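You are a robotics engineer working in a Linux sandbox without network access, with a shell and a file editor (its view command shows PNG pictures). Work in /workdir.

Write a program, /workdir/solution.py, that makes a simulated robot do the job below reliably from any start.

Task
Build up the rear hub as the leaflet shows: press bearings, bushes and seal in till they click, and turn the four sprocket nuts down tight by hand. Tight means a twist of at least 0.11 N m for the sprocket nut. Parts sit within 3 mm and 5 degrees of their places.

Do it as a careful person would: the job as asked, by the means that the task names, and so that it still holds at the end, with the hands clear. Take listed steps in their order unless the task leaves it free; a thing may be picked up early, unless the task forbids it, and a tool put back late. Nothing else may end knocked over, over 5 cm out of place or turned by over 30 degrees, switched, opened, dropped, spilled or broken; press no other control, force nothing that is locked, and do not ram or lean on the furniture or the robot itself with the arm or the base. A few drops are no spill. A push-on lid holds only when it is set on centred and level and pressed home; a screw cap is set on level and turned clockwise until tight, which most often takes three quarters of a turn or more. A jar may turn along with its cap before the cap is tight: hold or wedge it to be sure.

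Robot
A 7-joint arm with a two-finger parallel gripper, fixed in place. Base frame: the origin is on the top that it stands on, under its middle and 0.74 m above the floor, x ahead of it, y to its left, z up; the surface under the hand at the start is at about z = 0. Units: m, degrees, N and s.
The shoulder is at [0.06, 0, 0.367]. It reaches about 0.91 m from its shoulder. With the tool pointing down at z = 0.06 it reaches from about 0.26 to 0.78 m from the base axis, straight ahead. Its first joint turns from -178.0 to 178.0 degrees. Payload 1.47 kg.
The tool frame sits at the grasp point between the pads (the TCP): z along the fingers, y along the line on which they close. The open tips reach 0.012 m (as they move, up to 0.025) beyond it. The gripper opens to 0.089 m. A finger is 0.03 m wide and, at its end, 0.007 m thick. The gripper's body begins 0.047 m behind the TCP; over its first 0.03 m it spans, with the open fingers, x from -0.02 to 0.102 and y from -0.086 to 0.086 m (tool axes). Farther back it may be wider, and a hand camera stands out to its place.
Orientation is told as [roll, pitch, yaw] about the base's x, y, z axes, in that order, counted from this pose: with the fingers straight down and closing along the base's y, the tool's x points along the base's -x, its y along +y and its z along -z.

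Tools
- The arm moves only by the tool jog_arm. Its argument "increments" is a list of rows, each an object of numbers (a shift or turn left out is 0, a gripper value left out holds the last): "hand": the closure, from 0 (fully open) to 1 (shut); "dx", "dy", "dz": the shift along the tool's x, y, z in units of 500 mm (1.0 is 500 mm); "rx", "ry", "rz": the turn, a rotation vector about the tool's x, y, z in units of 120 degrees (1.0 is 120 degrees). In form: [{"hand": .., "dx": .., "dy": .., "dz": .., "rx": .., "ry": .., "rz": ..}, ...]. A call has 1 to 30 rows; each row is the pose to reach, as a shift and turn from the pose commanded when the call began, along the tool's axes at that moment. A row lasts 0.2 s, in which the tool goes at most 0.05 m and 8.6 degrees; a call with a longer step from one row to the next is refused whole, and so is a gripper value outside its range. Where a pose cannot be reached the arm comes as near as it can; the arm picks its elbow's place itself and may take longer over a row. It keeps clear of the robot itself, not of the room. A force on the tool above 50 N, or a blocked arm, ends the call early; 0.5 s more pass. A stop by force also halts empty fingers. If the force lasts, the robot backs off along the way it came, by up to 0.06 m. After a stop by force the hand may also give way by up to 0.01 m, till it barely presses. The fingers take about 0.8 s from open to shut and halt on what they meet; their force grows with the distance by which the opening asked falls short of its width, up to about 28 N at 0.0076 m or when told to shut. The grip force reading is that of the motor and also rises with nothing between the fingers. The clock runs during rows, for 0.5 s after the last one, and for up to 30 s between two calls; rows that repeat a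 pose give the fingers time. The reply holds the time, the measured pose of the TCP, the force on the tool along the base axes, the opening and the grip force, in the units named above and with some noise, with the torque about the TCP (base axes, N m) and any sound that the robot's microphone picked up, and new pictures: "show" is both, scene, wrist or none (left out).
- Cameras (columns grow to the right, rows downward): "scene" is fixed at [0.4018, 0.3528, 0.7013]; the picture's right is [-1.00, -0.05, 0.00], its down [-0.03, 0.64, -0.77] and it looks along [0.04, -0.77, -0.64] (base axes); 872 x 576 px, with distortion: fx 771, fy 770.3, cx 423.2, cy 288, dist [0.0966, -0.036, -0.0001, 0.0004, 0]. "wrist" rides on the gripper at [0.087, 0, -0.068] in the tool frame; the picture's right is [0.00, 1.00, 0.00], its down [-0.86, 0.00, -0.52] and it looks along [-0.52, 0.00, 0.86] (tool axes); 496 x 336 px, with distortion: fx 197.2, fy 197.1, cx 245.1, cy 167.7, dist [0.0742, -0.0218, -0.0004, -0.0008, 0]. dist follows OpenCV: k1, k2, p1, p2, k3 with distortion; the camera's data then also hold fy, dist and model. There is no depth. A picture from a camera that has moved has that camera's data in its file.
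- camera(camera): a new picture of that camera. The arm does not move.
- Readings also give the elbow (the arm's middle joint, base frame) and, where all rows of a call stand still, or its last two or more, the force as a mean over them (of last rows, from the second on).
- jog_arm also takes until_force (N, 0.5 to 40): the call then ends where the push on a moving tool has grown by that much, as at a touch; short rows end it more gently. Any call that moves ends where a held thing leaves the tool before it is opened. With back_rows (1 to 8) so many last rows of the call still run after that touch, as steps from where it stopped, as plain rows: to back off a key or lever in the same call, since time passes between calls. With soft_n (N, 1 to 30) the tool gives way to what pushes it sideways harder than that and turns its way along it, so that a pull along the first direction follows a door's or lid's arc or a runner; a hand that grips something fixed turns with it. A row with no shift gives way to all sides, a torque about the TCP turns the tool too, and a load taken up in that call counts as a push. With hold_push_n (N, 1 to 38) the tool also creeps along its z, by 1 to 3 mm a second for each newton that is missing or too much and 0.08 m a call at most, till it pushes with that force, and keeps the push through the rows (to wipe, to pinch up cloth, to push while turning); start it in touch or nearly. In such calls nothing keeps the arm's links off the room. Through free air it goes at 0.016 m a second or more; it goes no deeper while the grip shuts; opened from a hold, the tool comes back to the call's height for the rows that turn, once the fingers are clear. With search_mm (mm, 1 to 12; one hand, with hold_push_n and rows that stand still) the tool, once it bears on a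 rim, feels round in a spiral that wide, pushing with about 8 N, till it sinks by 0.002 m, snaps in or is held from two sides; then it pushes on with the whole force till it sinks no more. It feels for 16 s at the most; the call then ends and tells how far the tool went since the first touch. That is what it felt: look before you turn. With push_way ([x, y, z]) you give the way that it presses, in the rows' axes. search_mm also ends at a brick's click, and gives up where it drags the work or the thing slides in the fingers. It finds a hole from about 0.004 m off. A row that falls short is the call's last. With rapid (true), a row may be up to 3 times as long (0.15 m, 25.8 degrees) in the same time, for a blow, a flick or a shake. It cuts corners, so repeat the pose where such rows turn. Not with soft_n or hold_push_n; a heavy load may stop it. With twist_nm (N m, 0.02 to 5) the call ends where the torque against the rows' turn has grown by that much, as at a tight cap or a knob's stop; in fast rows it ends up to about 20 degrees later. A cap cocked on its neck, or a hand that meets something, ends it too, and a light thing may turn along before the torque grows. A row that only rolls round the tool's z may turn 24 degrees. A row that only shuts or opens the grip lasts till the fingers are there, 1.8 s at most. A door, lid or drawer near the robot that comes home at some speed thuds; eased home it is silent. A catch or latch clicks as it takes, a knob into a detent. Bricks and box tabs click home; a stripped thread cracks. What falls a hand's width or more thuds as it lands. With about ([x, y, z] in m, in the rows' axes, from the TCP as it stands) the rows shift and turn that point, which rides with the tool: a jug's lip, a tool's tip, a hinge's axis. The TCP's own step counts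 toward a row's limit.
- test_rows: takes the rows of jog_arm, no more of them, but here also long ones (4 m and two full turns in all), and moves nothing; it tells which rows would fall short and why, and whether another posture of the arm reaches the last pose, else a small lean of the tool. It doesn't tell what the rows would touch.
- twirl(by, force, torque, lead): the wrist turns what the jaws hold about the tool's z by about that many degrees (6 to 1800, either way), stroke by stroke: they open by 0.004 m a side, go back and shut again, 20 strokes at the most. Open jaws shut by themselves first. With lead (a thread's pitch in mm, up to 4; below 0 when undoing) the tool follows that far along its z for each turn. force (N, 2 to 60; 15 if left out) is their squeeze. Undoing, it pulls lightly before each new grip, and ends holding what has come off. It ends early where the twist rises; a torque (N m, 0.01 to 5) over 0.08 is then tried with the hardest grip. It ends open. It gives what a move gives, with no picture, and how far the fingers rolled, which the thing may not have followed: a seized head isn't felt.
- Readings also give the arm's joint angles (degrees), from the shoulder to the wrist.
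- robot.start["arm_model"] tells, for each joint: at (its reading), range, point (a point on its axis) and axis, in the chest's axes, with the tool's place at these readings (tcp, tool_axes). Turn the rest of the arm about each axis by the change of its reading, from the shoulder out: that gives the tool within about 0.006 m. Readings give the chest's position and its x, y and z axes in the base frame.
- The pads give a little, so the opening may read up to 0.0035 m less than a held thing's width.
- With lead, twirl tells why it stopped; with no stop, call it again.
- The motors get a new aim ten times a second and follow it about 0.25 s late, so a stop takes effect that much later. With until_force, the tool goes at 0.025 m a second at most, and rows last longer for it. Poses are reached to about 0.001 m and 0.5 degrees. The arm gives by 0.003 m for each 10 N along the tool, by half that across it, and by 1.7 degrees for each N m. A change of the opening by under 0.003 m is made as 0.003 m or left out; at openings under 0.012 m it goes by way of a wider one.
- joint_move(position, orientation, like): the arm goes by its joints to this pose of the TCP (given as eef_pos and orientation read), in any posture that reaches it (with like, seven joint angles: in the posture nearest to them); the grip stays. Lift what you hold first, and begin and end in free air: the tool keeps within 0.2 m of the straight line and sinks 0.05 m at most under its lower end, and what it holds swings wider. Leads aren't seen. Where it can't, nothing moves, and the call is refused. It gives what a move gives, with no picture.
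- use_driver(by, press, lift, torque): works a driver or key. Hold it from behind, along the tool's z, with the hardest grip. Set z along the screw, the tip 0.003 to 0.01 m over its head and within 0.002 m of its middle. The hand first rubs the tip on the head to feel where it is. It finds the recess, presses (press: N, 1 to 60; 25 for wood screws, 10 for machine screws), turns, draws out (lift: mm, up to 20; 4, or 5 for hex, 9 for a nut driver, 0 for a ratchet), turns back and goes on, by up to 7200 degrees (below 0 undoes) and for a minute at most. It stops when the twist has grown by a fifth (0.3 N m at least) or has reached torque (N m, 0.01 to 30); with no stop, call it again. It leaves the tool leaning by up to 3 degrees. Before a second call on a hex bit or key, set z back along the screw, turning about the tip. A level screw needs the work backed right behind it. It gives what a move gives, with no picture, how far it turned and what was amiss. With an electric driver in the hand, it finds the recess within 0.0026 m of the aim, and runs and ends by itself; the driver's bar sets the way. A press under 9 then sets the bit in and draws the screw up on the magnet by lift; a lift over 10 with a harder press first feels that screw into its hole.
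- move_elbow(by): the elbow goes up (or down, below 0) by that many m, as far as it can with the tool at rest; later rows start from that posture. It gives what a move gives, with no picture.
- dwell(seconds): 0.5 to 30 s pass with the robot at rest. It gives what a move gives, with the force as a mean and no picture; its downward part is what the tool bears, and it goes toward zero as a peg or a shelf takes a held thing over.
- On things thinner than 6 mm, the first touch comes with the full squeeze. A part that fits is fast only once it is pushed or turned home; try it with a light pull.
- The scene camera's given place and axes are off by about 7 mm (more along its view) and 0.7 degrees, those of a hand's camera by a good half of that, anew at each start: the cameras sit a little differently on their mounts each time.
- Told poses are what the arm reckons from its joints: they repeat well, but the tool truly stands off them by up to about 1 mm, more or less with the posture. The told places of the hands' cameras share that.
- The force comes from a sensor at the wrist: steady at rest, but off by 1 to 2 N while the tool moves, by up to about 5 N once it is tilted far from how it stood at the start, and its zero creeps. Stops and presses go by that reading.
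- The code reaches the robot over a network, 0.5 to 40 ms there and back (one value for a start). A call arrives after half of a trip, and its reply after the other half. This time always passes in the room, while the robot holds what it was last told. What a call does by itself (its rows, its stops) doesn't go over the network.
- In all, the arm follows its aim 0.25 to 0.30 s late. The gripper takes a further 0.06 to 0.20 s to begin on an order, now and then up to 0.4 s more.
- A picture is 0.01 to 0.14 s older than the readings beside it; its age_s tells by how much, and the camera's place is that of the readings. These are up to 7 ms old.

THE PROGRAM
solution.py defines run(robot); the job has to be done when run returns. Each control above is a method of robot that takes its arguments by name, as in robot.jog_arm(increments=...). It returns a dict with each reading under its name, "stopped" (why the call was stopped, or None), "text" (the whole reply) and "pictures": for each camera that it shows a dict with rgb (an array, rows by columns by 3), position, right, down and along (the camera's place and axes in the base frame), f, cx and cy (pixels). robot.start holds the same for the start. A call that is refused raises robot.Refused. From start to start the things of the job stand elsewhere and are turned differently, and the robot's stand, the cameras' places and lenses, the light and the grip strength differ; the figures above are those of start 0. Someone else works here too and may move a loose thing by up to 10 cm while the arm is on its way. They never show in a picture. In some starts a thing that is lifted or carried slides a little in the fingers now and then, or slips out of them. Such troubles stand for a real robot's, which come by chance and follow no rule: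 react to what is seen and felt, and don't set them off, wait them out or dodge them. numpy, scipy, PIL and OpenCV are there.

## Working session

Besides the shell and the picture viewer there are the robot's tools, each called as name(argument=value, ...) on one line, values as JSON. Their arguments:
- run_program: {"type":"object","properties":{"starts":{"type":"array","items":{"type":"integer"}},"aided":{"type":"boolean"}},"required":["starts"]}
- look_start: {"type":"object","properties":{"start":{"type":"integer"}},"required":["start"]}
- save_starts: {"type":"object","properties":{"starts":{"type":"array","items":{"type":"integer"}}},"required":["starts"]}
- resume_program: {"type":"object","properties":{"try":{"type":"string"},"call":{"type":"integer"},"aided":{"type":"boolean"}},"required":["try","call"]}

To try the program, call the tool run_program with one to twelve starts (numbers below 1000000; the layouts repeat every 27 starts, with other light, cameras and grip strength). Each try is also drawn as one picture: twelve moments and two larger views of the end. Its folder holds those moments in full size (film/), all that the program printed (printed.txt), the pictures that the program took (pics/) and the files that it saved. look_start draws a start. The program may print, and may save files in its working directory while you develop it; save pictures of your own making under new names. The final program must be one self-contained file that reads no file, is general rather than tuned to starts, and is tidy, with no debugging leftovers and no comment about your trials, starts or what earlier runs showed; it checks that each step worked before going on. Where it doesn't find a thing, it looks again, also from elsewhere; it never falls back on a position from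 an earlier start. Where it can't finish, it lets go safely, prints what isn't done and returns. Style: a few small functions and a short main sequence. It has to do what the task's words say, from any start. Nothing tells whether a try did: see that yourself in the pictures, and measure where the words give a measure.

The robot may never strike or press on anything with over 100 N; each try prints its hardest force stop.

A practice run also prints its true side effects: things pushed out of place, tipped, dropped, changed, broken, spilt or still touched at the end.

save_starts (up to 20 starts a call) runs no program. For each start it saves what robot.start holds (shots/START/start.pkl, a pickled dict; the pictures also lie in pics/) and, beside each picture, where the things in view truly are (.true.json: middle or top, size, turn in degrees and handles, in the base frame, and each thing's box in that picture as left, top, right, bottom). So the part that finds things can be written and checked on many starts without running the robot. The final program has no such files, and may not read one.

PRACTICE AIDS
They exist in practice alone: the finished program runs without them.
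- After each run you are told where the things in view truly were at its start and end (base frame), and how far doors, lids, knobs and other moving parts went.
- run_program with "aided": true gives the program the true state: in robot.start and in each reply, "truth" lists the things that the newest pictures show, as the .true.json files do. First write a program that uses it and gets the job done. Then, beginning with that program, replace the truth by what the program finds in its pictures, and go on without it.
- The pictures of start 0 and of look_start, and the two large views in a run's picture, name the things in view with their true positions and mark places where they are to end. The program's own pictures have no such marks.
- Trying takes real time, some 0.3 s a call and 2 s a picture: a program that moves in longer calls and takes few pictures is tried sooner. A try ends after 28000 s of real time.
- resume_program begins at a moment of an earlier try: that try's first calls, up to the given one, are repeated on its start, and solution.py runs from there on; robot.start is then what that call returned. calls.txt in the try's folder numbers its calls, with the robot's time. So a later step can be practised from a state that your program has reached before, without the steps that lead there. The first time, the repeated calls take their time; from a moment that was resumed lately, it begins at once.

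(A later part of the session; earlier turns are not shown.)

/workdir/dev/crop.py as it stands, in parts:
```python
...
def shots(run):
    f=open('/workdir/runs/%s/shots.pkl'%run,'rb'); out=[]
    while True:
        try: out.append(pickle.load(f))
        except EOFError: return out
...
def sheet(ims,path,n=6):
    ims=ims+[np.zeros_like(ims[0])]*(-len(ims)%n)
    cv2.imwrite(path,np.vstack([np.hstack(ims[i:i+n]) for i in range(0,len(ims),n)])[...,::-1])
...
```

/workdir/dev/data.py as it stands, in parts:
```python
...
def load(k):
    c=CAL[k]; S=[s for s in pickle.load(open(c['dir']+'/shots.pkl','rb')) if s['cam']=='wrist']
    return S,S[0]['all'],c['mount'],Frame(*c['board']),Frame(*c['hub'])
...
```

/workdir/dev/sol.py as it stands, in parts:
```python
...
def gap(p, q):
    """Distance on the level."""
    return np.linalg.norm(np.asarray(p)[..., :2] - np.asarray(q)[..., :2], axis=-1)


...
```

```bash
cd /workdir; cat src/35_arm.py src/40_plan.py src/45_eyes.py
```

```text
# ---------------------------------------------------------------- the arm

DOWN = np.diag([-1.0, 1.0, -1.0])


class Pose(namedtuple('Pose', 'p R')):
    """The TCP's place and the tool's axes."""

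    def shifted(self, shift):
        return Pose(self.p + shift, self.R)

    def back(self, distance):
        return self.shifted(-distance * self.R[:, 2])

    def world(self, points):
        return points @ self.R.T + self.p

    def local(self, points):
        return (points - self.p) @ self.R


def tool_axes(facing, tilt=0):
    """The camera's side points to this bearing, and the fingers lean that way from straight down."""
    return turn(Z, facing + 180) @ DOWN @ turn(Y, tilt)


class Arm:
    """The robot's controls in terms of poses in the base frame."""

    def __init__(self, robot, bench):
        self.robot, self.bench, self.load, self.sounds = robot, bench, None, Counter()
        model, chest = robot.start['arm_model'], np.array(robot.start['chest position'])
        self.home, self.limits = np.array(model['at']), np.array(model['range'])
        self.pivots, self.axles = np.array(model['point']) + chest, unit(np.array(model['axis']))
        self.tool = Pose(np.array(model['tcp']) + chest, np.array(model['tool_axes']).T)
        self.note(robot.start)

    def note(self, reply, aim=None):
        """Takes in the readings, and the pose that is now commanded if the call went through."""
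        self.reply, self.width, self.joints = reply, reply['width'], np.array(reply['joint angles'])
        self.pose = Pose(np.array(reply['eef_pos']),
                         Rotation.from_euler('xyz', reply['orientation'], degrees=True).as_matrix() @ DOWN)
        self.aim = aim if aim and not reply['stopped'] else self.pose
        self.sounds.update(str(reply.get('heard')).split(', '))
        if reply.get('heard'): log('HEARD', reply['heard'])  # DEBUG

    @property
    def tips(self):
        """The height of the fingertips when they point straight down."""
        return self.pose.p[2] - tip_reach(self.width)

    def forward(self, joints):
        """The tool's pose, and a point on each joint's axis and its direction."""
        whole, shift, pivots, axles = np.eye(3), np.zeros(3), [], []
        for pivot, axle, spin in zip(self.pivots, self.axles, turn(self.axles, (joints - self.home)[:, None])):
            pivots.append(whole @ pivot + shift)
            axles.append(whole @ axle)
            shift, whole = shift + whole @ (pivot - spin @ pivot), whole @ spin
        return Pose(whole @ self.tool.p + shift, whole @ self.tool.R), np.array(pivots), np.array(axles)

    def solve(self, pose):
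        """Joint angles in an easy posture for this pose, or None."""
        ahead = outward(pose.back(0.15).p)
        joints = np.array([ahead, 20, 0, 115, 0, 45, wrap(ahead - bearing(pose.R[:, 1]) - 90)])
        ease = np.array([1, 1, 0.3, 1, 0.8, 1, 1])
        for _ in range(30):
            now, pivots, axles = self.forward(joints)
            error = np.r_[pose.p - now.p, 0.3 * Rotation.from_matrix(pose.R @ now.R.T).as_rotvec()]
            if error @ error < 1e-7:
                easy = 30 < joints[3] < 176 and np.all(np.abs(joints[[2, 4, 6]]) < [45, 115, 165])
                return joints if easy else None
            slopes = np.r_[np.cross(axles, now.p - pivots).T, 0.3 * axles.T] * ease
            step = slopes.T @ np.linalg.solve(slopes @ slopes.T + (1e-5 + 0.1 * error @ error) * np.eye(6), error)
            joints = np.clip(joints + np.degrees(ease * step), *(self.limits + [3, -3]).T)
        return None

    def room(self, joints, hand, but=None):
        """The least clearance of the forearm, the gripper's body and these points of the hand."""
        pose, pivots, _ = self.forward(joints)
        forearm = np.r_[np.linspace(pivots[3], pivots[5], 6), np.linspace(pivots[5], pose.back(0.27).p, 3)]
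        points = np.concatenate([forearm, pose.world(BODY_SHAPE), pose.world(hand)])
        margins = np.repeat([0.055, 0.004, 0], [len(forearm), len(BODY_SHAPE), len(hand)])
        return (self.bench.clearance(points, but) - margins).min()

    def hand(self):
        return np.concatenate([*finger_shape(self.width), *([] if self.load is None else [self.load])])

    def fits(self, pose, hand, margin, but=None):
        """Whether the arm reaches this pose with so much room."""
        if self.bench.clearance(pose.world(hand), but).min() < margin:
            return False
        joints = self.solve(pose)
        return joints is not None and self.room(joints, hand, but) >= margin - 0.001

    def raised(self, pose, height):
        """A reachable pose over this one, at least so high."""
        inward = heading(outward(pose.p)) * np.sign(0.45 - gap(pose.p, SHOULDER))
        above = (pose.shifted(max(height - pose.p[2], 0) * Z + pull * inward) for pull in np.arange(0, 0.13, 0.02))
        return next((p for p in above if self.solve(p) is not None), None)

    def is_clear(self, route, margin):
        """Whether there is so much room all along a route, except just where it begins and ends."""
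        hand = self.hand()
        path = np.concatenate([np.linspace(start, end, int(np.abs(end - start).max() / 3) + 6)
                               for start, end in zip(route, route[1:])])
        rooms = np.array([self.room(joints, hand) for joints in path])
        leeway = [rooms[end] - 0.002 + 0.001 * np.abs(path - path[end]).max(1) for end in (0, -1)]
        return np.all(rooms >= np.minimum(margin, np.minimum(*leeway)))

    def travel(self, goal):
        """Goes to a pose by the joints, as high on the way as it takes to pass everything."""
        ahead = outward(goal.p)
        detour = Pose(SHOULDER + 0.42 * heading(ahead) + 0.24 * Z, tool_axes(ahead))
        for by_way_of, margin, height in product(([], [detour]), (0.02, 0.005), (0, 0.12, 0.16, 0.2, 0.25, 0.32)):
            up, down = ([self.raised(end, height)] if end.p[2] < height - 0.01 else [] for end in (self.pose, goal))
            stops = up + by_way_of + down + [goal]
            route = [None if stop is None else self.solve(stop) for stop in stops]
            if all(joints is not None for joints in route) and self.is_clear([self.joints] + route, margin):
                try:
                    for stop, joints in zip(stops, route):
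                        self.swing(stop, joints)
                    return
                except self.robot.Refused as refusal:
                    log('refused', refusal, stop.p, joints)  # DEBUG
                    continue
        raise Lost('there is no clear way for the arm')

    def swing(self, pose, joints):
        angles = Rotation.from_matrix(pose.R @ DOWN).as_euler('xyz', degrees=True)
        self.note(self.robot.joint_move(position=pose.p.tolist(), orientation=angles.tolist(), like=joints.tolist()),
                  pose)
        if np.abs(self.joints - joints).max() > 8 or self.reply['stopped']: log('posture', joints, self.joints, self.reply['stopped'])  # DEBUG
        self.check_load()
        if np.linalg.norm(self.pose.p - pose.p) > 0.02:
            raise Lost('the arm was stopped on its way')

    def move(self, pose, step=0.025, **options):
        """Goes straight to a nearby pose; tells how far short of it the tool stopped."""
        shift = self.aim.local(pose.p)
        spin = Rotation.from_matrix(self.aim.R.T @ pose.R).as_rotvec(degrees=True)
        count = int(min(30, 1 + max(np.linalg.norm(shift) / step, np.linalg.norm(spin) / 8)))
        rows = [dict(zip(('dx', 'dy', 'dz', 'rx', 'ry', 'rz'), (np.r_[shift / 0.5, spin / 120] * share).tolist()))
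                for share in np.arange(1, count + 1) / count]
        self.note(self.robot.jog_arm(increments=rows, **options), pose)
        if self.reply['stopped'] and not options: log('stopped', self.reply['stopped'])  # DEBUG
        self.check_load()
        return np.linalg.norm(pose.p - self.pose.p)

    def feel(self, pose, force, step=0.005):
        """Goes gently toward a pose till the tool meets this force."""
        return self.move(pose, step, until_force=force)

    def search(self, force, reach):
        """Feels round for the hole under what is held, and pushes it in."""
        self.note(self.robot.jog_arm(increments=[{}] * 2, hold_push_n=force, search_mm=reach / MM,
                                     push_way=(-self.pose.R[2]).tolist()))
        self.check_load()

    def grip(self, width):
        self.load = None
        self.note(self.robot.jog_arm(increments=[{'hand': float(np.clip(1 - width / OPEN, 0, 1))}] * 2), self.aim)

    def hold(self, points):
        """Notes that the fingers now carry the thing that these points lie on."""
        self.load, self.held_width, self.held_force = self.pose.local(points), self.width, self.reply['finger_force']

    def check_load(self):
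        if self.load is not None and (self.width < 0.6 * self.held_width or 'left the tool' in str(self.reply['stopped'])
                                      or self.reply['finger_force'] < 0.4 * self.held_force):
            log('lost load', self.width, self.reply['finger_force'], self.pose.p, self.reply['text'][-300:])  # DEBUG
            self.load = None
            raise Lost('the part slipped out of the fingers')

    def lift(self, height):
        """Lifts what is held straight up, after sliding it out from under the robot's stand if need be."""
        hand, start = self.hand(), self.pose.shifted(0.009 * Z)
        slides = [0 * Z] + [far * heading(way) for far in (0.02, 0.04, 0.06, 0.08, 0.1) for way in range(0, 360, 20)]
        floor = min(0.004, self.bench.clearance(start.world(hand)).min() - 0.001)

        def is_free(slide):
            path = np.r_[np.linspace(0 * Z, slide, 5), np.linspace(slide, slide + height * Z, 8)]
            return all(self.bench.clearance(start.world(hand) + shift).min() > floor for shift in path)

        slide = next(filter(is_free, slides), 0 * Z)
        if slide.any():
            self.move(start)
            self.move(start.shifted(slide), step=0.012)
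        self.move(self.raised(start.shifted(slide), start.p[2] + height) or start.shifted(slide + height * Z), step=0.012)


# ---------------------------------------------------------------- choosing grasps

# A grasp, the opening before it, and the tilt at which to stand the part down (None: it can go straight in).
Grasp = namedtuple('Grasp', 'pose width opening set_tilt')
TILTS = np.arange(-35, 61, 5)
HOVER = 0.06
NOT_UPRIGHT = 13    # the least cost of a grasp from which a part can only be laid on its side


def fingers(grasp):
    return np.concatenate([*finger_shape(grasp.width), *finger_shape(grasp.opening)])


def first_that_fits(arm, grasps, thing, hover=HOVER):
    """The first grasp that the arm can come to; roomy ones are preferred to the next few."""
    reach = {}

    def can_reach(pose):
        key = tuple(pose.R.round(2).flat) + tuple((pose.p / 0.01).round())
        if key not in reach:
            reach[key] = arm.solve(pose) is not None and arm.solve(pose.back(hover)) is not None
        return reach[key]

    found = []
    for cost, grasp in sorted(grasps, key=lambda entry: entry[0]):
        if found and cost > min(total for total, _ in found):
            break
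        hand = fingers(grasp)
        points = grasp.pose.world(hand)
        room = arm.bench.clearance(points, thing).min()
        way_in = (grasp.pose.back(share * hover) for share in (0, 0.3, 0.6, 1))
        if room > 0.0015 and can_reach(grasp.pose) and all(arm.fits(pose, hand, 0.0015, thing) for pose in way_in):
            aside = arm.bench.clearance(points + 0.004 * Z, thing).min()
            found.append((cost + 1.5 * ramp(aside, 0.005, 0.0015), grasp))
    if not found:
        raise Lost('the fingers cannot get at the part')
    return min(found, key=lambda entry: entry[0])[1]


def covered_length(line, behind_tip, aside):
    """How much of a line of contact (tool frame) lies well on the pads when its middle is placed so."""
    across_tip, across_side = np.abs(unit(line)[[0, 2]])
    share = np.linspace(-0.475, 0.475, 20)
    x, back = aside + share * line[0], behind_tip - share * line[2]
    on_pad = (np.abs(x) < 0.015 - 0.003 * across_side) & (back > 0.0025 * across_tip) & (back < 0.028)
    return on_pad.mean() * np.linalg.norm(line)


def tipping_angle(kind):
    return np.degrees(np.arctan2(kind.radius, kind.height / 2))


def set_down_cost(held, width):
    """The best tilt of the tool to set a held part down at, upright or else lying, and its cost."""
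    kind, angles = held.kind, np.radians(TILTS)
    up = np.c_[np.sin(angles), 0 * angles, -np.cos(angles)]
    lean = np.arccos((up @ held.axis).clip(-1, 1))
    bottom = up @ held.centre - kind.radius * np.sin(lean) - kind.height / 2 * np.abs(np.cos(lean))
    drop = np.maximum(bottom + 0.015 * np.abs(up[:, 0]) - tip_reach(width) * up[:, 2] + MM, 0)
    lean = np.degrees(lean)
    cost = np.where(lean < 0.6 * tipping_angle(kind), 4 + (lean / 15) ** 2, NOT_UPRIGHT + np.abs(90 - lean) / 3)
    cost += drop / 0.002 + np.abs(TILTS - 5) / 50
    return TILTS[cost.argmin()], cost.min()


def small_part_grasps(part):
    """Grasps with their costs: the upright ones that suit the hub come first."""
    kind, ahead = part.kind, outward(part.centre)
    if stands(part):
        facings, tilts = ahead + steps(150, 15), [0, 10, 20, 30, 40, 50, 60, -15, -30]
    else:
        facings, tilts = bearing(part.axis) + np.arange(0, 360, 180 if abs(part.axis[2]) > 0.01 else 90), TILTS
    for facing, tilt in product(facings, tilts):
        axes = tool_axes(facing, tilt)
        axis = part.axis @ axes
        by_faces = abs(axis[1]) > 0.7
        width, line = (kind.height, 2 * kind.radius * Z) if by_faces else (2 * kind.radius, kind.height * axis)
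        effort = abs(wrap(facing - ahead)) / 150 + abs(tilt) / 50
        nominal = kind.hold - kind.height / 2
        holds = product(steps(0.012, 0.003), [nominal, -0.006, -0.003, 0, 0.0015, 0.003, 0.0045, 0.006, 0.009, 0.012])
        for aside, depth in holds:
            length = covered_length(line, depth, aside)
            if length < min(0.3 * kind.height, 0.008):
                continue
            centre = np.array([aside, 0, tip_reach(width) - depth])
            if axis[2] < -0.999 and tilt == 0 and aside == 0 and depth == nominal:
                set_tilt, cost = None, 0
            else:
                set_tilt, cost = set_down_cost(part._replace(centre=centre, axis=axis), width)
                cost += abs(aside) / 0.012 + 3 * ramp(length, min(kind.height, 0.014), 0)
            pose = Pose(part.centre - axes @ centre, axes)
            yield cost + effort, Grasp(pose, width, width + 0.013, set_tilt)
            yield cost + effort + 1, Grasp(pose, width, width + 0.007, set_tilt)


def carrier_grasps(frame):
    """By the boss, closing between the studs; the tool leans out where it is far."""
    for quarter, skew, tilt in product(range(4), (0, -12, 12), (0, 6, 12, 18, 24)):
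        facing = frame.yaw + 90 * quarter + skew
        axes, aside = tool_axes(facing, tilt), -0.006 * ramp(tilt, 0, 18)
        corner = 0.0497 + (0.015 + aside) * np.sin(np.radians(tilt))
        pose = Pose(at_height(frame.origin, corner) - axes @ [aside, 0, tip_reach(0.058)], axes)
        cost = tilt / 6 + abs(skew) / 12 + abs(wrap(facing - outward(frame.origin))) / 90
        yield cost, Grasp(pose, 0.058, 0.07, None)


def sprocket_grasps(frame):
    """By the wall, with one finger in the hole."""
    for side, way in product(range(0, 360, 15), (-90, 90)):
        p = frame.world(0.0505 * heading(side) + (0.0325 + tip_reach(0.05)) * Z)
        facing = frame.yaw + side + way
        cost = 20 * abs(gap(p, SHOULDER) - 0.45) + abs(wrap(side, 90)) / 45 + abs(wrap(facing - outward(p))) / 200
        yield cost, Grasp(Pose(p, tool_axes(facing)), 0.05, 0.062, None)


def viewpoints(target, side, distance):
    """Poses from which the wrist camera shows a target, those that see it from this side first."""
    options = []
    for swing, tilt in product(steps(150, 30), range(-30, 61, 10)):
        axes = tool_axes(outward(target) + swing, tilt)
        for up, right in product((0, 12, 24), (0, -20, 20)):
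            ray = axes @ unit(turn(Y, up) @ SIGHT + np.tan(np.radians(right)) * Y)
            miss = np.degrees(np.arccos(np.clip(-ray @ unit(side), -1, 1)))
            cost = miss + abs(swing) / 10 + abs(up - 6) / 3 + abs(right) / 3 + abs(tilt - 10) / 10
            options.append((cost, Pose(target - distance * ray - axes @ CAMERA, axes)))
    return [pose for _, pose in sorted(options, key=lambda option: option[0])]


# ---------------------------------------------------------------- looking

def look_alikes(kind):
    return [other for other in KINDS if other.look == kind.look or {other.look, kind.look} == {'black', 'steel'}]


class Eyes:
    """Takes pictures with the wrist camera and keeps the bench up to date."""

    def __init__(self, arm):
        self.arm, self.bench, self.mount = arm, arm.bench, np.zeros(6)

    def view(self):
        """A picture from where the hand is, less what the hand and its load cover."""
        arm = self.arm
        reply = arm.robot.camera(camera='wrist')
        TRUTH[0] = reply.get('truth') or []; keep(reply['pictures']['wrist'], arm)  # DEBUG
        view = View(reply['pictures']['wrist'], self.mount)
        shapes = [finger[i:i + 30] for finger in finger_shape(arm.width) for i in range(0, len(finger) - 15, 15)]
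        shapes += [block(0.03, 0.045, [0.045, 0.06])] + ([] if arm.load is None else [arm.load])
        view.blank(covered(view, [arm.pose.world(shape) for shape in shapes]))
        return view

    def evidence(self, view, known=()):
        """What a picture shows beside the large things and these known parts."""
        drums = [d for piece in self.bench.pieces for d in piece.drums()] + [drum(0.02 * (X + Y), 0.135, 0, 0.06)]
        shapes = [drum_points(d) for d in drums] + [grid(*np.c_[STAND_LOW, STAND_HIGH])]
        evidence = Evidence(view, self.bench.board, covered(view, shapes) | (view.shown == 0))
        if known:
            evidence.forget(covered(view, [drum_points(drum_of(part)) for part in known], 0))
        return evidence

    def look(self, target, side=Z, distance=0.24, but=None):
        """A picture of a spot, from as near to this side as the arm can get a clear sight."""
        arm, hand = self.arm, self.arm.hand()
        for pose in viewpoints(target, side, distance):
            sight = np.linspace(pose.world(CAMERA), target, 12)[:-2]
            if self.bench.clearance(sight, but).min() > 0.005 and arm.fits(pose, hand, 0.03):
                arm.travel(pose)
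                return self.view()
        raise Lost('the camera cannot be brought to a spot')

    def scan(self, row):
        """Pictures all along the board, at this distance from its middle line."""
        targets = self.bench.board.world(grid(np.linspace(-0.3, 0.36, 6), [row], [BOARD_TOP]))
        views = []
        for target in sorted(targets, key=lambda t: gap(t, min(targets[[0, -1]], key=partial(gap, self.arm.pose.p)))):
            with suppress(Lost):
                views.append(self.look(target, Z + 0.25 * heading(outward(target)), 0.26))
        return views

    def first_sight_of_hub(self):
        hub = self.bench.hub
        for shift in (0, 0.08, -0.08):
            target = hub.top + shift * self.bench.board.axes[:, 0]
            view = self.look(target, Z + 0.6 * heading(outward(target)), 0.23, hub)
            match, frame, mount = find_hub_roughly(view, target)
            log('hub roughly', match, frame.pose, mount)  # DEBUG
            if match > 0.45:
                hub.frame, self.mount = frame, mount
                return view
        raise Trouble('the hub is not in sight')

    def get_bearings(self):
        """Calibrates the wrist camera on the hub and the board, and finds everything."""
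        bench, hub = self.bench, self.bench.hub
        self.arm.grip(0)
        hub_views = [self.first_sight_of_hub()]
        for swing in (110, -110):
            axes = tool_axes(outward(hub.top) + swing)
            self.arm.travel(Pose(hub.top - axes @ (CAMERA + 0.16 * SIGHT), axes))
            hub_views.append(self.view())
        views = self.scan(FRONT_ROW)
        frame, board, self.mount = calibrate(hub_views, views, hub.frame, bench.board, self.mount)
        log('calibrated', frame.pose, board.pose, self.mount)  # DEBUG
        bench.lay_out(board)
        bench.hub.frame = frame
        self.locate(bench.sprocket)
        self.locate(bench.carrier)
        self.take_stock(views)

    def take_stock(self, views):
        """Finds the loose small parts in these pictures; those seen before are taken to be the same way up."""
        bench = self.bench
        spots = bench.board.world(grid(steps(0.48, 0.003), steps(0.24, 0.003) - 0.08, [0]))
        spots = spots[np.maximum(STAND_LOW - spots, spots - STAND_HIGH)[:, :2].max(1) > 0]
        found, known = find_parts([self.evidence(view) for view in views], spots), bench.parts
        tops = [tumbled_top(bench.board, part) for part in found]
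        moves = np.array([[gap(new.centre, old.centre) + 9 * (new.kind != old.kind) for old in known] for new in found])
        for i, j in zip(*linear_sum_assignment(np.sqrt(moves.reshape(len(found), len(known))))):
            if moves[i, j] < 0.15:
                tops[i] = known[j].clue + found[i].centre - known[j].centre
        bench.parts = [with_top(part, top) for part, top in zip(found, tops)]
        for part in self.bench.parts: log('  ', brief(part))  # DEBUG

    def survey(self, *rows):
        self.arm.grip(0)
        self.take_stock([view for row in rows for view in self.scan(row)])

    def confirm(self, piece):
        """Whether a picture from here shows a large thing about where it was; notes its exact place."""
        frame = piece.frame
        match, found = find_outline([self.view()], piece.outline, frame.origin, 0.01, frame.yaw + steps(6, 3))
        log('confirm', piece.name, match, (found.pose - frame.pose) * [1e3, 1e3, 1], 'yaw', found.yaw, true_near(found.origin, {'hub': 'rear hub', 'carrier': 'sprocket carrier'}.get(piece.name, 'gold')))  # DEBUG
        if match > GOOD_MATCH:
            piece.frame = found
        return match > GOOD_MATCH

    def locate(self, piece):
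        """Searches for a large thing round where it was, from several sides if need be."""
        frame, ahead = piece.frame, outward(piece.top)
        for lean, way in ((0.3, 0), (0.5, 90), (0.5, -90), (0.5, 180)):
            with suppress(Lost):
                view = self.look(piece.top, Z + lean * heading(ahead + way), 0.21, piece)
                match, found = find_outline([view], piece.outline, frame.origin, 0.12, frame.yaw + steps(45, 5))
                log('locate', piece.name, match, (found.pose - frame.pose) * [1e3, 1e3, 1], 'yaw', found.yaw, true_near(found.origin, {'hub': 'rear hub', 'carrier': 'sprocket carrier'}.get(piece.name, 'gold')))  # DEBUG
                if match > GOOD_MATCH:
                    piece.frame = found
                    return
        raise Trouble(f'the {piece.name} is not in sight')

    def refit(self, part, views):
        """The part as these pictures show it, or None where they do not; notes it on the bench."""
        self.bench.forget(part)
        evidence = [self.evidence(view, self.bench.parts) for view in views]
        seen = fit_part(evidence, look_alikes(part.kind), part.centre)
        if seen:
            seen = with_top(centred(seen, views[-1]) if stands(seen) else seen, part.clue)
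        log('refit', len(views), brief(seen), seen and ((seen.centre - part.centre) * 1e3).round(1), true_near((seen or part).centre))  # DEBUG
        self.bench.parts.append(seen or part)
        return seen

    def side_views(self, part):
        """Two close pictures from different sides, to tell how a part lies or leans."""
        views = []
        for way in (60, -60):
            with suppress(Lost):
                views.append(self.look(part.centre, Z + 0.7 * heading(outward(part.centre) + way), 0.18, part))
        return views
```

```bash
cd /workdir; cat src/50_skills.py
```

```text
# ---------------------------------------------------------------- handling

SEAL_GRIP = 0.040    # the seal is only lightly squeezed, so that it stays round
SLOW = 0.0005        # a row so short that a touch tilts nothing in the fingers
NUT_TORQUE = 0.18
NUT_GRIP = 0.1213    # fingertips this high hold a nut all the way down, and clear the carrier's boss
POCKETS, STUDS = (radius * heading(45 + 90 * np.arange(4)) for radius in (POCKET_CIRCLE, STUD_CIRCLE))
CENTRE = np.zeros(3)


def effort(part):
    return abs(gap(part.centre, SHOULDER) - 0.48) + (part.axis[2] < 0.999) + 0.3 * ramp(part.score, 0.6, 0.2)


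class Hand:
    """Picks things up and sets them down."""

    def __init__(self, arm, eyes):
        self.arm, self.eyes, self.bench = arm, eyes, arm.bench
        self.taken = None    # the thing in the fingers, as it stood
        self.taken_at = self.lifted_to = None
        self.misses = []     # poses at which the fingers failed to take hold

    def best_grasp(self, grasps, thing, hover=HOVER):
        def missed(pose):
            return any(gap(pose.p, miss.p) < 0.02 and np.abs(pose.R - miss.R).max() < 0.3 for miss in self.misses)
        return first_that_fits(self.arm, [(cost + 12 * missed(g.pose), g) for cost, g in grasps], thing, hover)

    def choose(self, kind):
        """The handiest loose part of a kind; looks over the table anew if none is known."""
        for rows in ([], [FRONT_ROW], [FRONT_ROW, BACK_ROW]):
            if rows:
                self.eyes.survey(*rows)
            parts = [part for part in self.bench.parts if part.kind == kind]
            if parts:
                return min(parts, key=effort)
        raise Trouble(f'no {kind.name} is in sight')

    def approach(self, part):
        """Brings the open hand over a part and looks again; gives the part as seen and its grasp."""
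        kind, views = part.kind, []
        if not stands(part):
            views = self.eyes.side_views(part)
            part = self.eyes.refit(part, views)
        for _ in range(3):
            if part is None or part.kind != kind:
                break
            grasp = self.best_grasp(small_part_grasps(part), part)
            log('grasp', grasp.pose.local(part.centre), 'facing', wrap(bearing(grasp.pose.R[:, 1]) + 90 - outward(part.centre)), 'tilt', np.degrees(np.arcsin(grasp.pose.R[2, 0])), grasp.opening, grasp.set_tilt)  # DEBUG
            self.arm.grip(grasp.opening)
            self.arm.travel(grasp.pose.back(HOVER))
            views.append(self.eyes.view())
            planned, part = part, self.eyes.refit(part, views[-1:])
            if part and len(views) > 1 and gap(part.centre, planned.centre) < 0.008:
                part = self.eyes.refit(part, views)
            if part and part.kind == kind and is_alike(part, planned):
                return part, grasp._replace(pose=grasp.pose.shifted(part.centre - planned.centre))
        raise Lost(f'the {kind.name} is not where it was')

    def close_on(self, grasp, squeeze=0.0):
        """Goes in from the hover and shuts the fingers; backs off unless they hold the right width."""
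        arm = self.arm
        short = arm.feel(grasp.pose, 5)
        if short < 0.003:
            arm.grip(squeeze)
        log('closed', 'short', short, 'w', arm.width, arm.reply['finger_force'], arm.reply['force'])  # DEBUG
        if short < 0.003 and -0.007 < arm.width - grasp.width < 0.003 and arm.reply['finger_force'] > 2:
            return True
        self.misses.append(grasp.pose)
        arm.grip(grasp.opening)
        arm.move(grasp.pose.back(HOVER))
        return False

    def lift(self, thing, points):
        self.taken, self.taken_at = thing, self.arm.pose
        self.bench.forget(thing)
        self.arm.hold(points)
        self.arm.lift(0.04)
        self.lifted_to = self.arm.pose

    def top_with(self, axes):
        """Where the held part's top points when the tool has these axes."""
        return axes @ (self.taken.axis @ self.taken_at.R)

    def release(self, width):
        self.taken = None
        self.arm.grip(width)

    def fetch(self, kind):
        """Picks up a part of a kind, upright and held so that it can go straight in."""
        part = self.choose(kind)
        for _ in range(6):
            part, grasp = self.approach(part)
            if not self.close_on(grasp, SEAL_GRIP if kind is SEAL else 0):
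                raise Lost(f'the fingers missed the {kind.name}')
            self.lift(part, drum_points(drum_of(part)))
            if grasp.set_tilt is None:
                return
            part = self.stand_down(grasp.set_tilt)
        raise Lost(f'the {kind.name} will not stand upright')

    def set_downs(self, tilt, opening):
        """The ways to set the held part on the board with the tool at this tilt: its pose, and the part at rest."""
        arm, kind = self.arm, self.taken.kind
        hand = np.concatenate([*finger_shape(arm.width), *finger_shape(opening)])
        for spot, swing in product(self.bench.free_spots()[:40], (0, 45, -45, 90, -90)):
            axes = tool_axes(outward(spot) + swing, tilt)
            lowest = (np.r_[arm.load, hand] @ axes[2]).min()
            pose = Pose(at_height(spot - axes @ arm.load.mean(0), BOARD_TOP - lowest), axes)
            if arm.fits(pose.shifted(0.01 * Z), hand, 0.009) and arm.solve(pose.back(0.04)) is not None:
                top = self.top_with(axes)
                upright = abs(top[2]) > np.cos(np.radians(tipping_angle(kind)))
                centre = spot + (kind.height / 2 if upright else kind.radius) * Z
                yield pose, Part(kind, centre, unit(top * (Z if upright else X + Y)), 1, top)

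    def can_be_righted(self, part):
        with suppress(Lost):
            return stands(part) or self.best_grasp([g for g in small_part_grasps(part) if g[0] < NOT_UPRIGHT], part)
        return False

    def stand_down(self, tilt):
        """Sets the held part down on a free spot of the board, with the tool at this tilt; gives the part."""
        arm = self.arm
        opening = max(arm.width, 2 * self.taken.kind.radius) + 0.01
        handy = (way for way in islice(self.set_downs(tilt, opening), 15) if self.can_be_righted(way[1]))
        pose, part = next(chain(handy, self.set_downs(tilt, opening)), (None, None))
        if not part:
            raise Lost('there is no free spot on the board')
        arm.travel(pose.shifted(0.025 * Z))
        short = arm.feel(pose.shifted(-0.008 * Z), 3)
        log('stood down', brief(part), 'short', short - 0.008, 'w', arm.width)  # DEBUG
        self.bench.parts.append(part)
        self.release(opening)
        arm.move(arm.pose.back(0.04), step=0.012)
        return part

    def fetch_piece(self, piece, grasps):
        """Picks up the carrier or the sprocket; gives the hand's pose in the piece's frame."""
        arm = self.arm
        for _ in range(4):
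            grasp, before = self.best_grasp(grasps(piece.frame), piece, 0.05), piece.frame
            arm.grip(grasp.opening)
            arm.travel(grasp.pose.back(0.05))
            if not self.eyes.confirm(piece):
                self.eyes.locate(piece)
            elif gap(piece.frame.origin, before.origin) < 0.003:
                if self.close_on(grasp._replace(pose=piece.frame.carry(before.relate(grasp.pose)))):
                    self.lift(piece, np.concatenate([drum_points(d) for d in piece.drums()]) + 0.006 * Z)
                    return piece.frame.relate(self.taken_at)
        raise Lost(f'the {piece.name} is not where it was')

    def put_back(self):
        """Sets the held carrier or sprocket down where it was lifted from."""
        arm, piece = self.arm, self.taken
        arm.travel(self.lifted_to)
        arm.feel(self.lifted_to.shifted(-0.06 * Z), 8)
        self.bench.pieces.append(piece)
        self.release(arm.width + 0.012)
        arm.move(arm.pose.back(0.05))

    def let_go(self):
        """Sets down what is held, or notes what has dropped; tells whether the bench is as noted."""
        is_piece = isinstance(self.taken, Piece)
        if self.arm.load is not None:
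            self.arm.lift(0.03)
            self.put_back() if is_piece else self.stand_down(0)
            return True
        if is_piece:
            self.bench.pieces.append(self.taken)
        elif self.taken:
            self.bench.parts.append(self.taken._replace(clue=self.top_with(self.arm.pose.R)))
        self.taken = None
        return is_piece

    def recover(self):
        if not self.let_go():
            self.eyes.survey(FRONT_ROW)


class Fitter:
    """Builds up the hub."""

    def __init__(self, hand):
        self.hand, self.arm, self.eyes, self.bench = hand, hand.arm, hand.eyes, hand.bench
        self.sag = 0.0      # how much too high the arm reckons itself at the hub
        self.clicked = 0    # the number of parts that have been pressed in
        self.faults = []

    @property
    def hub(self):
        return self.bench.hub

    @property
    def tips(self):
        return self.arm.tips - self.sag

    @property
    def top(self):
        return self.hub.bulk[-1][1]

    def over(self, place, height, width=None):
        """The upright pose that puts the fingertips at this height over a place on the hub."""
        p = at_height(self.hub.frame.world(place), height + self.sag + tip_reach(width or self.arm.width))
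        return Pose(p, tool_axes(outward(self.hub.top)))

    def check_hub(self):
        """Goes over the hub and makes sure of where it stands."""
        hang = 0 if self.arm.load is None else self.arm.load[:, 2].max() - tip_reach(self.arm.width)
        for _ in range(3):
            above = self.over(CENTRE, self.top + max(hang + 0.015, 0.035))
            self.arm.travel(above.shifted(-0.035 * above.R[:, 0]))
            if self.eyes.confirm(self.hub):
                return
            self.eyes.locate(self.hub)
        raise Lost('the hub is not where it was')

    def sink(self, height, force, step):
        """Feels straight down toward a height of the fingertips; tells how far over it they stop."""
        self.arm.feel(self.arm.aim.shifted((height - self.tips) * Z), force, step)
        return self.tips - height

    def rise(self):
        """Takes the empty fingers straight up, clear of the hub."""
        self.arm.move(self.arm.aim.shifted(max(self.top + 0.009 - self.tips, 0) * Z))

    def touch(self, place, height, width=0.0):
        """Sets the fingertips lightly on a place of the hub; tells how far over this height they bear."""
        self.rise()
        self.arm.grip(width)
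        self.arm.move(self.over(place, self.top + 0.009))
        self.sink(height - 0.004, 3, 2 * SLOW)
        log('touch', 'off', (self.tips - height) * 1e3, said(self.arm.reply))  # DEBUG
        return self.tips - height

    def press(self, force):
        self.sink(self.tips - 0.02, force, 0.002)
        log('press', force, self.tips, said(self.arm.reply))  # DEBUG

    def insert(self, kind, place, rim, depth):
        """Feels a part so deep into the hole at a place on the hub, and lets go."""
        arm, at_rim = self.arm, rim + kind.height - kind.hold
        self.hand.fetch(kind)
        self.check_hub()
        arm.move(self.over(place, self.tips))
        self.sink(at_rim + 0.003, 4, 0.005)
        self.sink(at_rim - 0.003, 2, SLOW)
        log('lowered', kind.name, 'sunk', (at_rim - self.tips) * 1e3, said(arm.reply))  # DEBUG
        if self.tips < at_rim - 0.001:
            self.sink(at_rim - depth - 0.002, 3, max(depth / 12, SLOW))
            log('  on, short', (self.tips - at_rim + depth) * 1e3, said(arm.reply))  # DEBUG
        if self.tips > at_rim - depth + 0.0013:
            arm.search(3, 0.004)
            log('  searched, short', (self.tips - at_rim + depth) * 1e3, (arm.pose.p - self.over(place, rim).p)[:2] * 1e3, said(arm.reply))  # DEBUG
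        if abs(self.tips - at_rim + depth) > 0.0018:
            raise Lost(f'the {kind.name} does not go in')
        self.hand.release(max(arm.width, 2 * kind.radius) + 0.008)

    def take_out(self, kind, place, rim):
        """Lifts out a part that has jammed in its hole, if it still stands out of it."""
        width = 2 * kind.radius
        self.rise()
        self.arm.grip(width + 0.014)
        if self.hand.close_on(Grasp(self.over(place, rim + 0.001, width), width, width + 0.014, 0)):
            part = Part(kind, at_height(self.arm.pose.p, rim + 0.002), Z, 1)
            self.hand.lift(part, drum_points(drum_of(part)))
            raise Lost(f'the {kind.name} went in askew')

    def press_in(self, kind, place, rim, top):
        """Sets a part into its hole and presses it till it clicks; its top is then at this height."""
        width = 0.02 if kind is SEAL else 0
        self.insert(kind, place, rim, kind.height - kind.hold)
        snaps = self.arm.sounds['snap']
        if self.touch(place, top, width) > 0.004:
            self.press(6)
        if self.tips > top + 0.004:
            self.take_out(kind, place, rim)
            self.touch(place, top, width)
        for force in (34, 38, 40):
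            self.press(force)
            if self.arm.sounds['snap'] > snaps:
                self.clicked += 1
                return self.rise()
        if abs(self.tips - top) > 0.002:
            raise Trouble(f'the {kind.name} does not go home')
        self.faults.append(f'a {kind.name} is in, but did not click')
        self.rise()

    def all_hold(self):
        """Whether the parts that were pressed in still hold; a bush that has popped is pressed anew by its stud."""
        for place in [*STUDS, *STUDS]:
            if self.arm.sounds['snap'] - self.arm.sounds['pop'] >= self.clicked:
                return True
            self.touch(place, STUD_TOP)
            self.press(38)
            self.rise()
        return False

    def mount(self, piece, grasps, rise, entry):
        """Puts the carrier or the sprocket on, so much higher than it stood; its pins or studs meet earlier by entry."""
        arm = self.arm
        arm.grip(0.06)
        self.check_hub()
        grip = self.hand.fetch_piece(piece, grasps)
        x, y, yaw = self.hub.frame.pose
        poses = [Frame(x, y, yaw + quarter).carry(grip).shifted((rise + self.sag) * Z) for quarter in range(0, 360, 90)]
        poses = [pose for pose in poses if all(arm.solve(pose.shifted(z * Z)) is not None for z in (0, entry + 0.025))]
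        if not poses:
            raise Lost('the hub is out of reach')
        seat = min(poses, key=lambda pose: np.abs(arm.solve(pose)[[2, 4, 6]]).sum())
        arm.travel(seat.shifted((entry + 0.025) * Z))
        self.eyes.view()  # DEBUG
        for twist in (0, 1.2, -1.2):
            arm.feel(Pose(seat.p + (entry + 0.004) * Z, turn(Z, twist) @ seat.R), 4)
            arm.feel(arm.aim.shifted(-0.011 * Z), 2.5, SLOW)
            log('entered', piece.name, (arm.pose.p - seat.p) * 1e3, said(arm.reply))  # DEBUG
            if arm.pose.p[2] > seat.p[2] + entry - 0.004:
                arm.search(4, 0.004)
                log('searched', (arm.pose.p - seat.p) * 1e3, said(arm.reply))  # DEBUG
            if arm.pose.p[2] < seat.p[2] + entry - 0.004:
                arm.feel(Pose(at_height(arm.pose.p, seat.p[2] - 0.002), arm.aim.R), 5, 2 * SLOW)
                log('mounted', piece.name, (arm.pose.p - seat.p) * 1e3, said(arm.reply))  # DEBUG
                return self.hand.release(arm.width + 0.009)
        raise Lost(f'the {piece.name} does not go on')

    def press_flat(self, name, height):
        """Feels a face between the studs, and presses where it is above this height, till two sides in a row are down."""
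        was_down = False
        for side in (0, 180, 90, 270, 0, 180):
            is_down = self.touch(0.054 * heading(side), height) < 0.0017
            if is_down and was_down:
                return self.rise()
            if not is_down:
                self.press(15)
            was_down = is_down
        raise Trouble(f'the {name} does not lie flat')

    def fit_tube(self):
        self.check_hub()
        self.sag += self.touch(0.026 * X, HUB_TOP)
        self.rise()
        self.insert(TUBE, CENTRE, BORE_TOP, BORE_TOP + TUBE.height - TUBE.hold - HUB_TOP)
        self.rise()

    def fit_carrier(self):
        self.mount(self.bench.carrier, carrier_grasps, CARRIER_RISE, 0.014)
        self.hub.outline, self.hub.bulk = MOUNTED_OUTLINE, self.hub.bulk + [(0.065, 0.11), (0.057, 0.129)]
        self.press_flat('carrier', CARRIER_TOP)
        self.all_hold()

    def fit_sprocket(self):
        self.mount(self.bench.sprocket, sprocket_grasps, BOSS_TOP - 0.0325, 0.009)
        self.hub.outline, self.hub.bulk = WHEEL_OUTLINE, self.hub.bulk[:2] + [(0.077, 0.116), (0.062, 0.129)]
        self.press_flat('sprocket', SPROCKET_TOP)

    def tighten(self):
        """Turns the nut between the fingers till the twist rises with the fingers clear of the carrier's boss."""
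        arm, stud = self.arm, self.arm.pose.p
        for _ in range(8):
            upright = tool_axes(bearing(arm.pose.R[:, 0]))
            arm.feel(Pose(at_height(stud, arm.pose.p[2] + NUT_GRIP - self.tips), upright), 4, 0.002)
            log('regrip', self.tips, arm.width, said(arm.reply))  # DEBUG
            arm.note(arm.robot.twirl(by=760, torque=NUT_TORQUE, lead=0.01))
            log('twirl', self.tips, (arm.pose.p - stud)[:2] * 1e3, arm.reply['force'], said(arm.reply))  # DEBUG
            if 'torque' in str(arm.reply['stopped']) and self.tips > BOSS_TOP + 0.0003:
                return True
            arm.grip(2 * NUT.radius + 0.009)
        return False

    def fit_nut(self, place):
        self.insert(NUT, place, STUD_TOP, 0.0038)
        self.hub.outline = self.hub.outline[:, gap(self.hub.outline[0], place) > 0.01]
        if QUICK: return self.rise()  # DEBUG
        tight = self.tighten()
        if abs(self.touch(place, SPROCKET_TOP + NUT.height, 0.009)) > 0.002 or not tight:
            self.faults.append('a sprocket nut is not tight')
        self.rise()

    def fit_collar(self):
        if not self.all_hold():
            self.faults.append('a pressed part has come loose')
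        self.insert(COLLAR, CENTRE, BOSS_TOP, BOSS_TOP - BLUE_TOP)
        self.hub.bulk = self.hub.bulk + [(0.015, 0.137)]
        self.touch(CENTRE, COLLAR_TOP)
        self.press(10)
        if abs(self.tips - COLLAR_TOP) > 0.002:
            self.faults.append('the axle collar is not home')
        self.rise()

    def steps(self):
        return [('spacer tube', self.fit_tube),
                ('orange bearing', partial(self.press_in, ORANGE, CENTRE, HUB_TOP, HUB_TOP)),
                *[('drive bush', partial(self.press_in, BUSH, place, HUB_TOP, BUSH_TOP)) for place in POCKETS],
                ('carrier', self.fit_carrier),
                ('blue bearing', partial(self.press_in, BLUE, CENTRE, BOSS_TOP, BLUE_TOP)),
                ('dust seal', partial(self.press_in, SEAL, CENTRE, BOSS_TOP, BOSS_TOP)),
                ('sprocket', self.fit_sprocket),
                *[('sprocket nut', partial(self.fit_nut, place)) for place in STUDS],
                ('axle collar', self.fit_collar)]
```

```bash
cd /workdir; cat src/60_main.py; cat dev/build.sh dev/tr7.py dev/lg.sh dev/crop.py
```

```text
# ---------------------------------------------------------------- the job

def see_board(robot):
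    """The board's frame from the scene camera; the arm draws back if it is in the way. None if it is not found."""
    picture = robot.start['pictures']['scene']
    for _ in range(3):
        board = find_board(View(picture))
        if board:
            return board
        picture = robot.jog_arm(increments=[{'dz': -0.05}, {'dz': -0.1}], show='scene')['pictures']['scene']
    return None


def persist(step, hand):
    """Runs a step, anew after each mishap."""
    for attempt in range(8):
        try:
            if attempt:
                hand.recover()
            return step()
        except (Lost, hand.arm.robot.Refused) as mishap:
            print('Trying again:', mishap)
            log('AGAIN', mishap)  # DEBUG
    raise Trouble('too many mishaps')


def run(robot):
    robot = Counted(robot)  # DEBUG
    if RESUME: globals()["see_board"] = lambda r: Frame(0, 0, 0)  # DEBUG
    board = see_board(robot)
    if not board:
        return print('The parts board is not in sight. Nothing is done.')
    arm = Arm(robot, Bench(board))
    CLOCK[0] = arm  # DEBUG
    eyes = Eyes(arm)
    hand = Hand(arm, eyes)
    fitter = Fitter(hand)
    todo = [('finding the parts', eyes.get_bearings), *fitter.steps()]
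    if resumed(eyes): fitter.sag = SAG; del todo[:FIRST + 1]  # DEBUG
    if TRIAL: return TRIAL(fitter)  # DEBUG
    try:
        while todo:
            checkpoint(eyes, 15 - len(todo), todo[0][0])  # DEBUG
            persist(todo[0][1], hand)
            del todo[0]
    except Trouble as trouble:
        print(f'Stopped: {trouble}.')
        with suppress(Trouble):
            hand.let_go()
    arm.move(arm.pose.shifted(0.05 * Z))
    left = fitter.faults + [name for name, _ in todo]
    print('Not done: ' + ', '.join(left) if left else 'The hub is built.')
#!/bin/bash
# usage: build.sh ['extra python lines']  -> dev/sol.py (plain) and solution.py (with extras)
cat /workdir/src/[0-9]*.py > /workdir/dev/sol.py
if [ $# -gt 0 ]; then (cat /workdir/dev/sol.py; echo; echo "$1") > /workdir/solution.py; fi
def TRIAL(f):
    arm,eyes,hand,bench=f.arm,f.eyes,f.hand,f.bench
    eyes.get_bearings()
    seed=int(np.asarray(arm.robot.start['pictures']['scene']['rgb']).sum()); rng=np.random.default_rng(seed)
    SCEN={(.546,.102):'A',(.412,-.351):'A',(.565,-.098):'B',(.525,-.147):'B',(.407,-.208):'B',(.527,.051):'C',(.515,-.261):'C',(.444,-.301):'E',(.483,.087):'E',(.292,.4):'E',(.593,.036):'D',(.429,-.233):'D'}
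    scenario=SCEN[min(SCEN,key=lambda k:gap(k,bench.hub.frame.origin))]; log('scenario',scenario)
    def pictures(name,target,far):
        arm.move(arm.pose.shifted(0.04*Z)); arm.grip(0); n=SHOTS[0]
        for way in (0,100,-100,180):
            with suppress(Lost): eyes.look(target,Z+0.55*heading(outward(target)+way),far,bench.hub)
        log('DATA',name,n,SHOTS[0]); pickle.dump((name,n,SHOTS[0],eyes.mount,bench.board.pose,bench.hub.frame.pose,bench.hub.bulk,[(p.name,p.frame.pose) for p in bench.pieces],[(KINDS.index(p.kind),*p[1:]) for p in bench.parts]),open('drops.pkl','ab'))
    def drop(kind):
        try:
            hand.fetch(kind)
            above=f.over(CENTRE,f.top+0.045); arm.travel(above.shifted(-0.03*above.R[:,0]*-1*0+np.r_[rng.uniform(-.045,.045,2),rng.uniform(0,0.03)]))
            hand.release(arm.width+0.012); pictures(kind.name,bench.hub.top,0.2)
        except Trouble as e: log('trouble',e); hand.taken=None; arm.grip(0.07)
    def drop_piece(piece,grasps,rise):
        home=piece.frame.origin
        hand.fetch_piece(piece,grasps); share=rng.uniform(0.3,1.0); log('share',share)
        arm.travel(Pose(at_height(hand.taken_at.p+share*(bench.hub.frame.origin-home),hand.taken_at.p[2]+rise),arm.aim.R))
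        hand.release(arm.width+0.012); keepb=bench.hub.bulk; bench.hub.bulk=keepb
        pictures(piece.name,at_height(0.7*bench.hub.frame.origin+0.3*home,0.1),0.3)
    def mount_carrier():
        f.mount(bench.carrier,carrier_grasps,CARRIER_RISE,0.014); f.hub.outline,f.hub.bulk=MOUNTED_OUTLINE,f.hub.bulk+[(0.065,0.11),(0.057,0.129)]; f.rise()
    if scenario=='A':
        for kind in (TUBE,ORANGE,BUSH,BUSH,BUSH): drop(kind)
    if scenario=='B':
        drop_piece(bench.carrier,carrier_grasps,0.11)
    if scenario=='C':
        mount_carrier(); drop(BLUE); drop(SEAL)
    if scenario=='E':
        mount_carrier(); drop_piece(bench.sprocket,sprocket_grasps,0.135)
    if scenario=='D':
        mount_carrier(); f.mount(bench.sprocket,sprocket_grasps,BOSS_TOP-0.0325,0.009); f.hub.outline,f.hub.bulk=WHEEL_OUTLINE,f.hub.bulk[:2]+[(0.077,0.116),(0.062,0.129)]; f.rise()
        for kind in (NUT,NUT,COLLAR,NUT): drop(kind)
#!/bin/bash
# lg.sh run from to : compact log
awk -v a=${2:-0} -v b=${3:-99999} '$1>=a && $1<=b' /workdir/runs/$1/log.txt | sed -E 's/force: \[[^]]*\] \| //; s/ +/ /g; s/\[ /[/g; s/ \]/]/g; s/it sank and bears again, or is held from two sides/sank/; s/stop [0-9]+: force/F/; s/\| heard:.*//' | cut -c1-${W:-210}
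import sys,pickle,numpy as np,cv2
sys.path.insert(0,'/workdir/dev')
from sol import *
def shots(run):
    f=open('/workdir/runs/%s/shots.pkl'%run,'rb'); out=[]
    while True:
        try: out.append(pickle.load(f))
        except EOFError: return out
def crops(run,name,maxd=0.2,size=28,zoom=7):
    out=[]
    for s in shots(run):
        v=View(s)
        for t in s['truth']:
            if name in t['name']:
                c=np.array(t['centre']); d=np.linalg.norm(c-v.place); px=v.project(c)
                x,y=int(px.real),int(px.imag)
                if d<maxd and size<x<496-size and size<y<336-size and c[2]<0.05:
                    im=cv2.resize(np.uint8(s['rgb'])[y-size:y+size,x-size:x+size],None,fx=zoom*.6,fy=zoom*.6,interpolation=cv2.INTER_CUBIC)
                    im=np.uint8(255*(im/255)**0.6)
                    cv2.putText(im,'%.0fs t%s y%s'%(s['time'],t['tilt'],t['yaw']),(2,14),0,0.5,(255,255,0),1)
                    out.append(im)
    return out
def sheet(ims,path,n=6):
    ims=ims+[np.zeros_like(ims[0])]*(-len(ims)%n)
    cv2.imwrite(path,np.vstack([np.hstack(ims[i:i+n]) for i in range(0,len(ims),n)])[...,::-1])
if __name__=='__main__':
    sheet(crops(sys.argv[1],sys.argv[2],float(sys.argv[3]))[:24],'/workdir/dev/o.png')
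```

```bash
cd /workdir/dev; cat > drops.py <<'EOF'
from crop import *
def drops(run):
    f=open('/workdir/runs/%s/drops.pkl'%run,'rb'); out=[]
    while True:
        try: out.append(pickle.load(f))
        except EOFError: return out
if __name__=='__main__':
    ims=[]
    for s in sys.argv[1:]:
        run='031_start'+s; S=shots(run)
        for d in drops(run):
            name,a,b=d[:3]
            hub=np.array([*d[5][:2],0])
            T=S[b-1]['truth']
            near=[(t['name'],(np.array(t['centre'])-hub).round(3).tolist(),t['tilt']) for t in T if gap(t['centre'],hub)<0.13 and 'hub' not in t['name']]
            print(s,name,a,b,near)
            for k in (a,a+1):
                im=np.uint8(S[k]['rgb']).copy(); cv2.putText(im,s+' '+name,(2,14),0,0.5,(255,255,0),1); ims.append(im)
    sheet(ims,'/workdir/dev/o.png',4)
EOF
python drops.py 57 75 64 69 79
```

```text
57 carrier 12 16 [('sprocket carrier', [-0.119, -0.009, 0.062], 36)]
75 carrier 12 16 [('sprocket carrier', [-0.118, 0.013, 0.062], 36)]
64 carrier 12 16 []
69 sprocket 15 19 [('sprocket carrier', [0.0, -0.001, 0.102], 0)]
79 sprocket 15 19 [('sprocket carrier', [-0.0, 0.0, 0.102], 0)]
```

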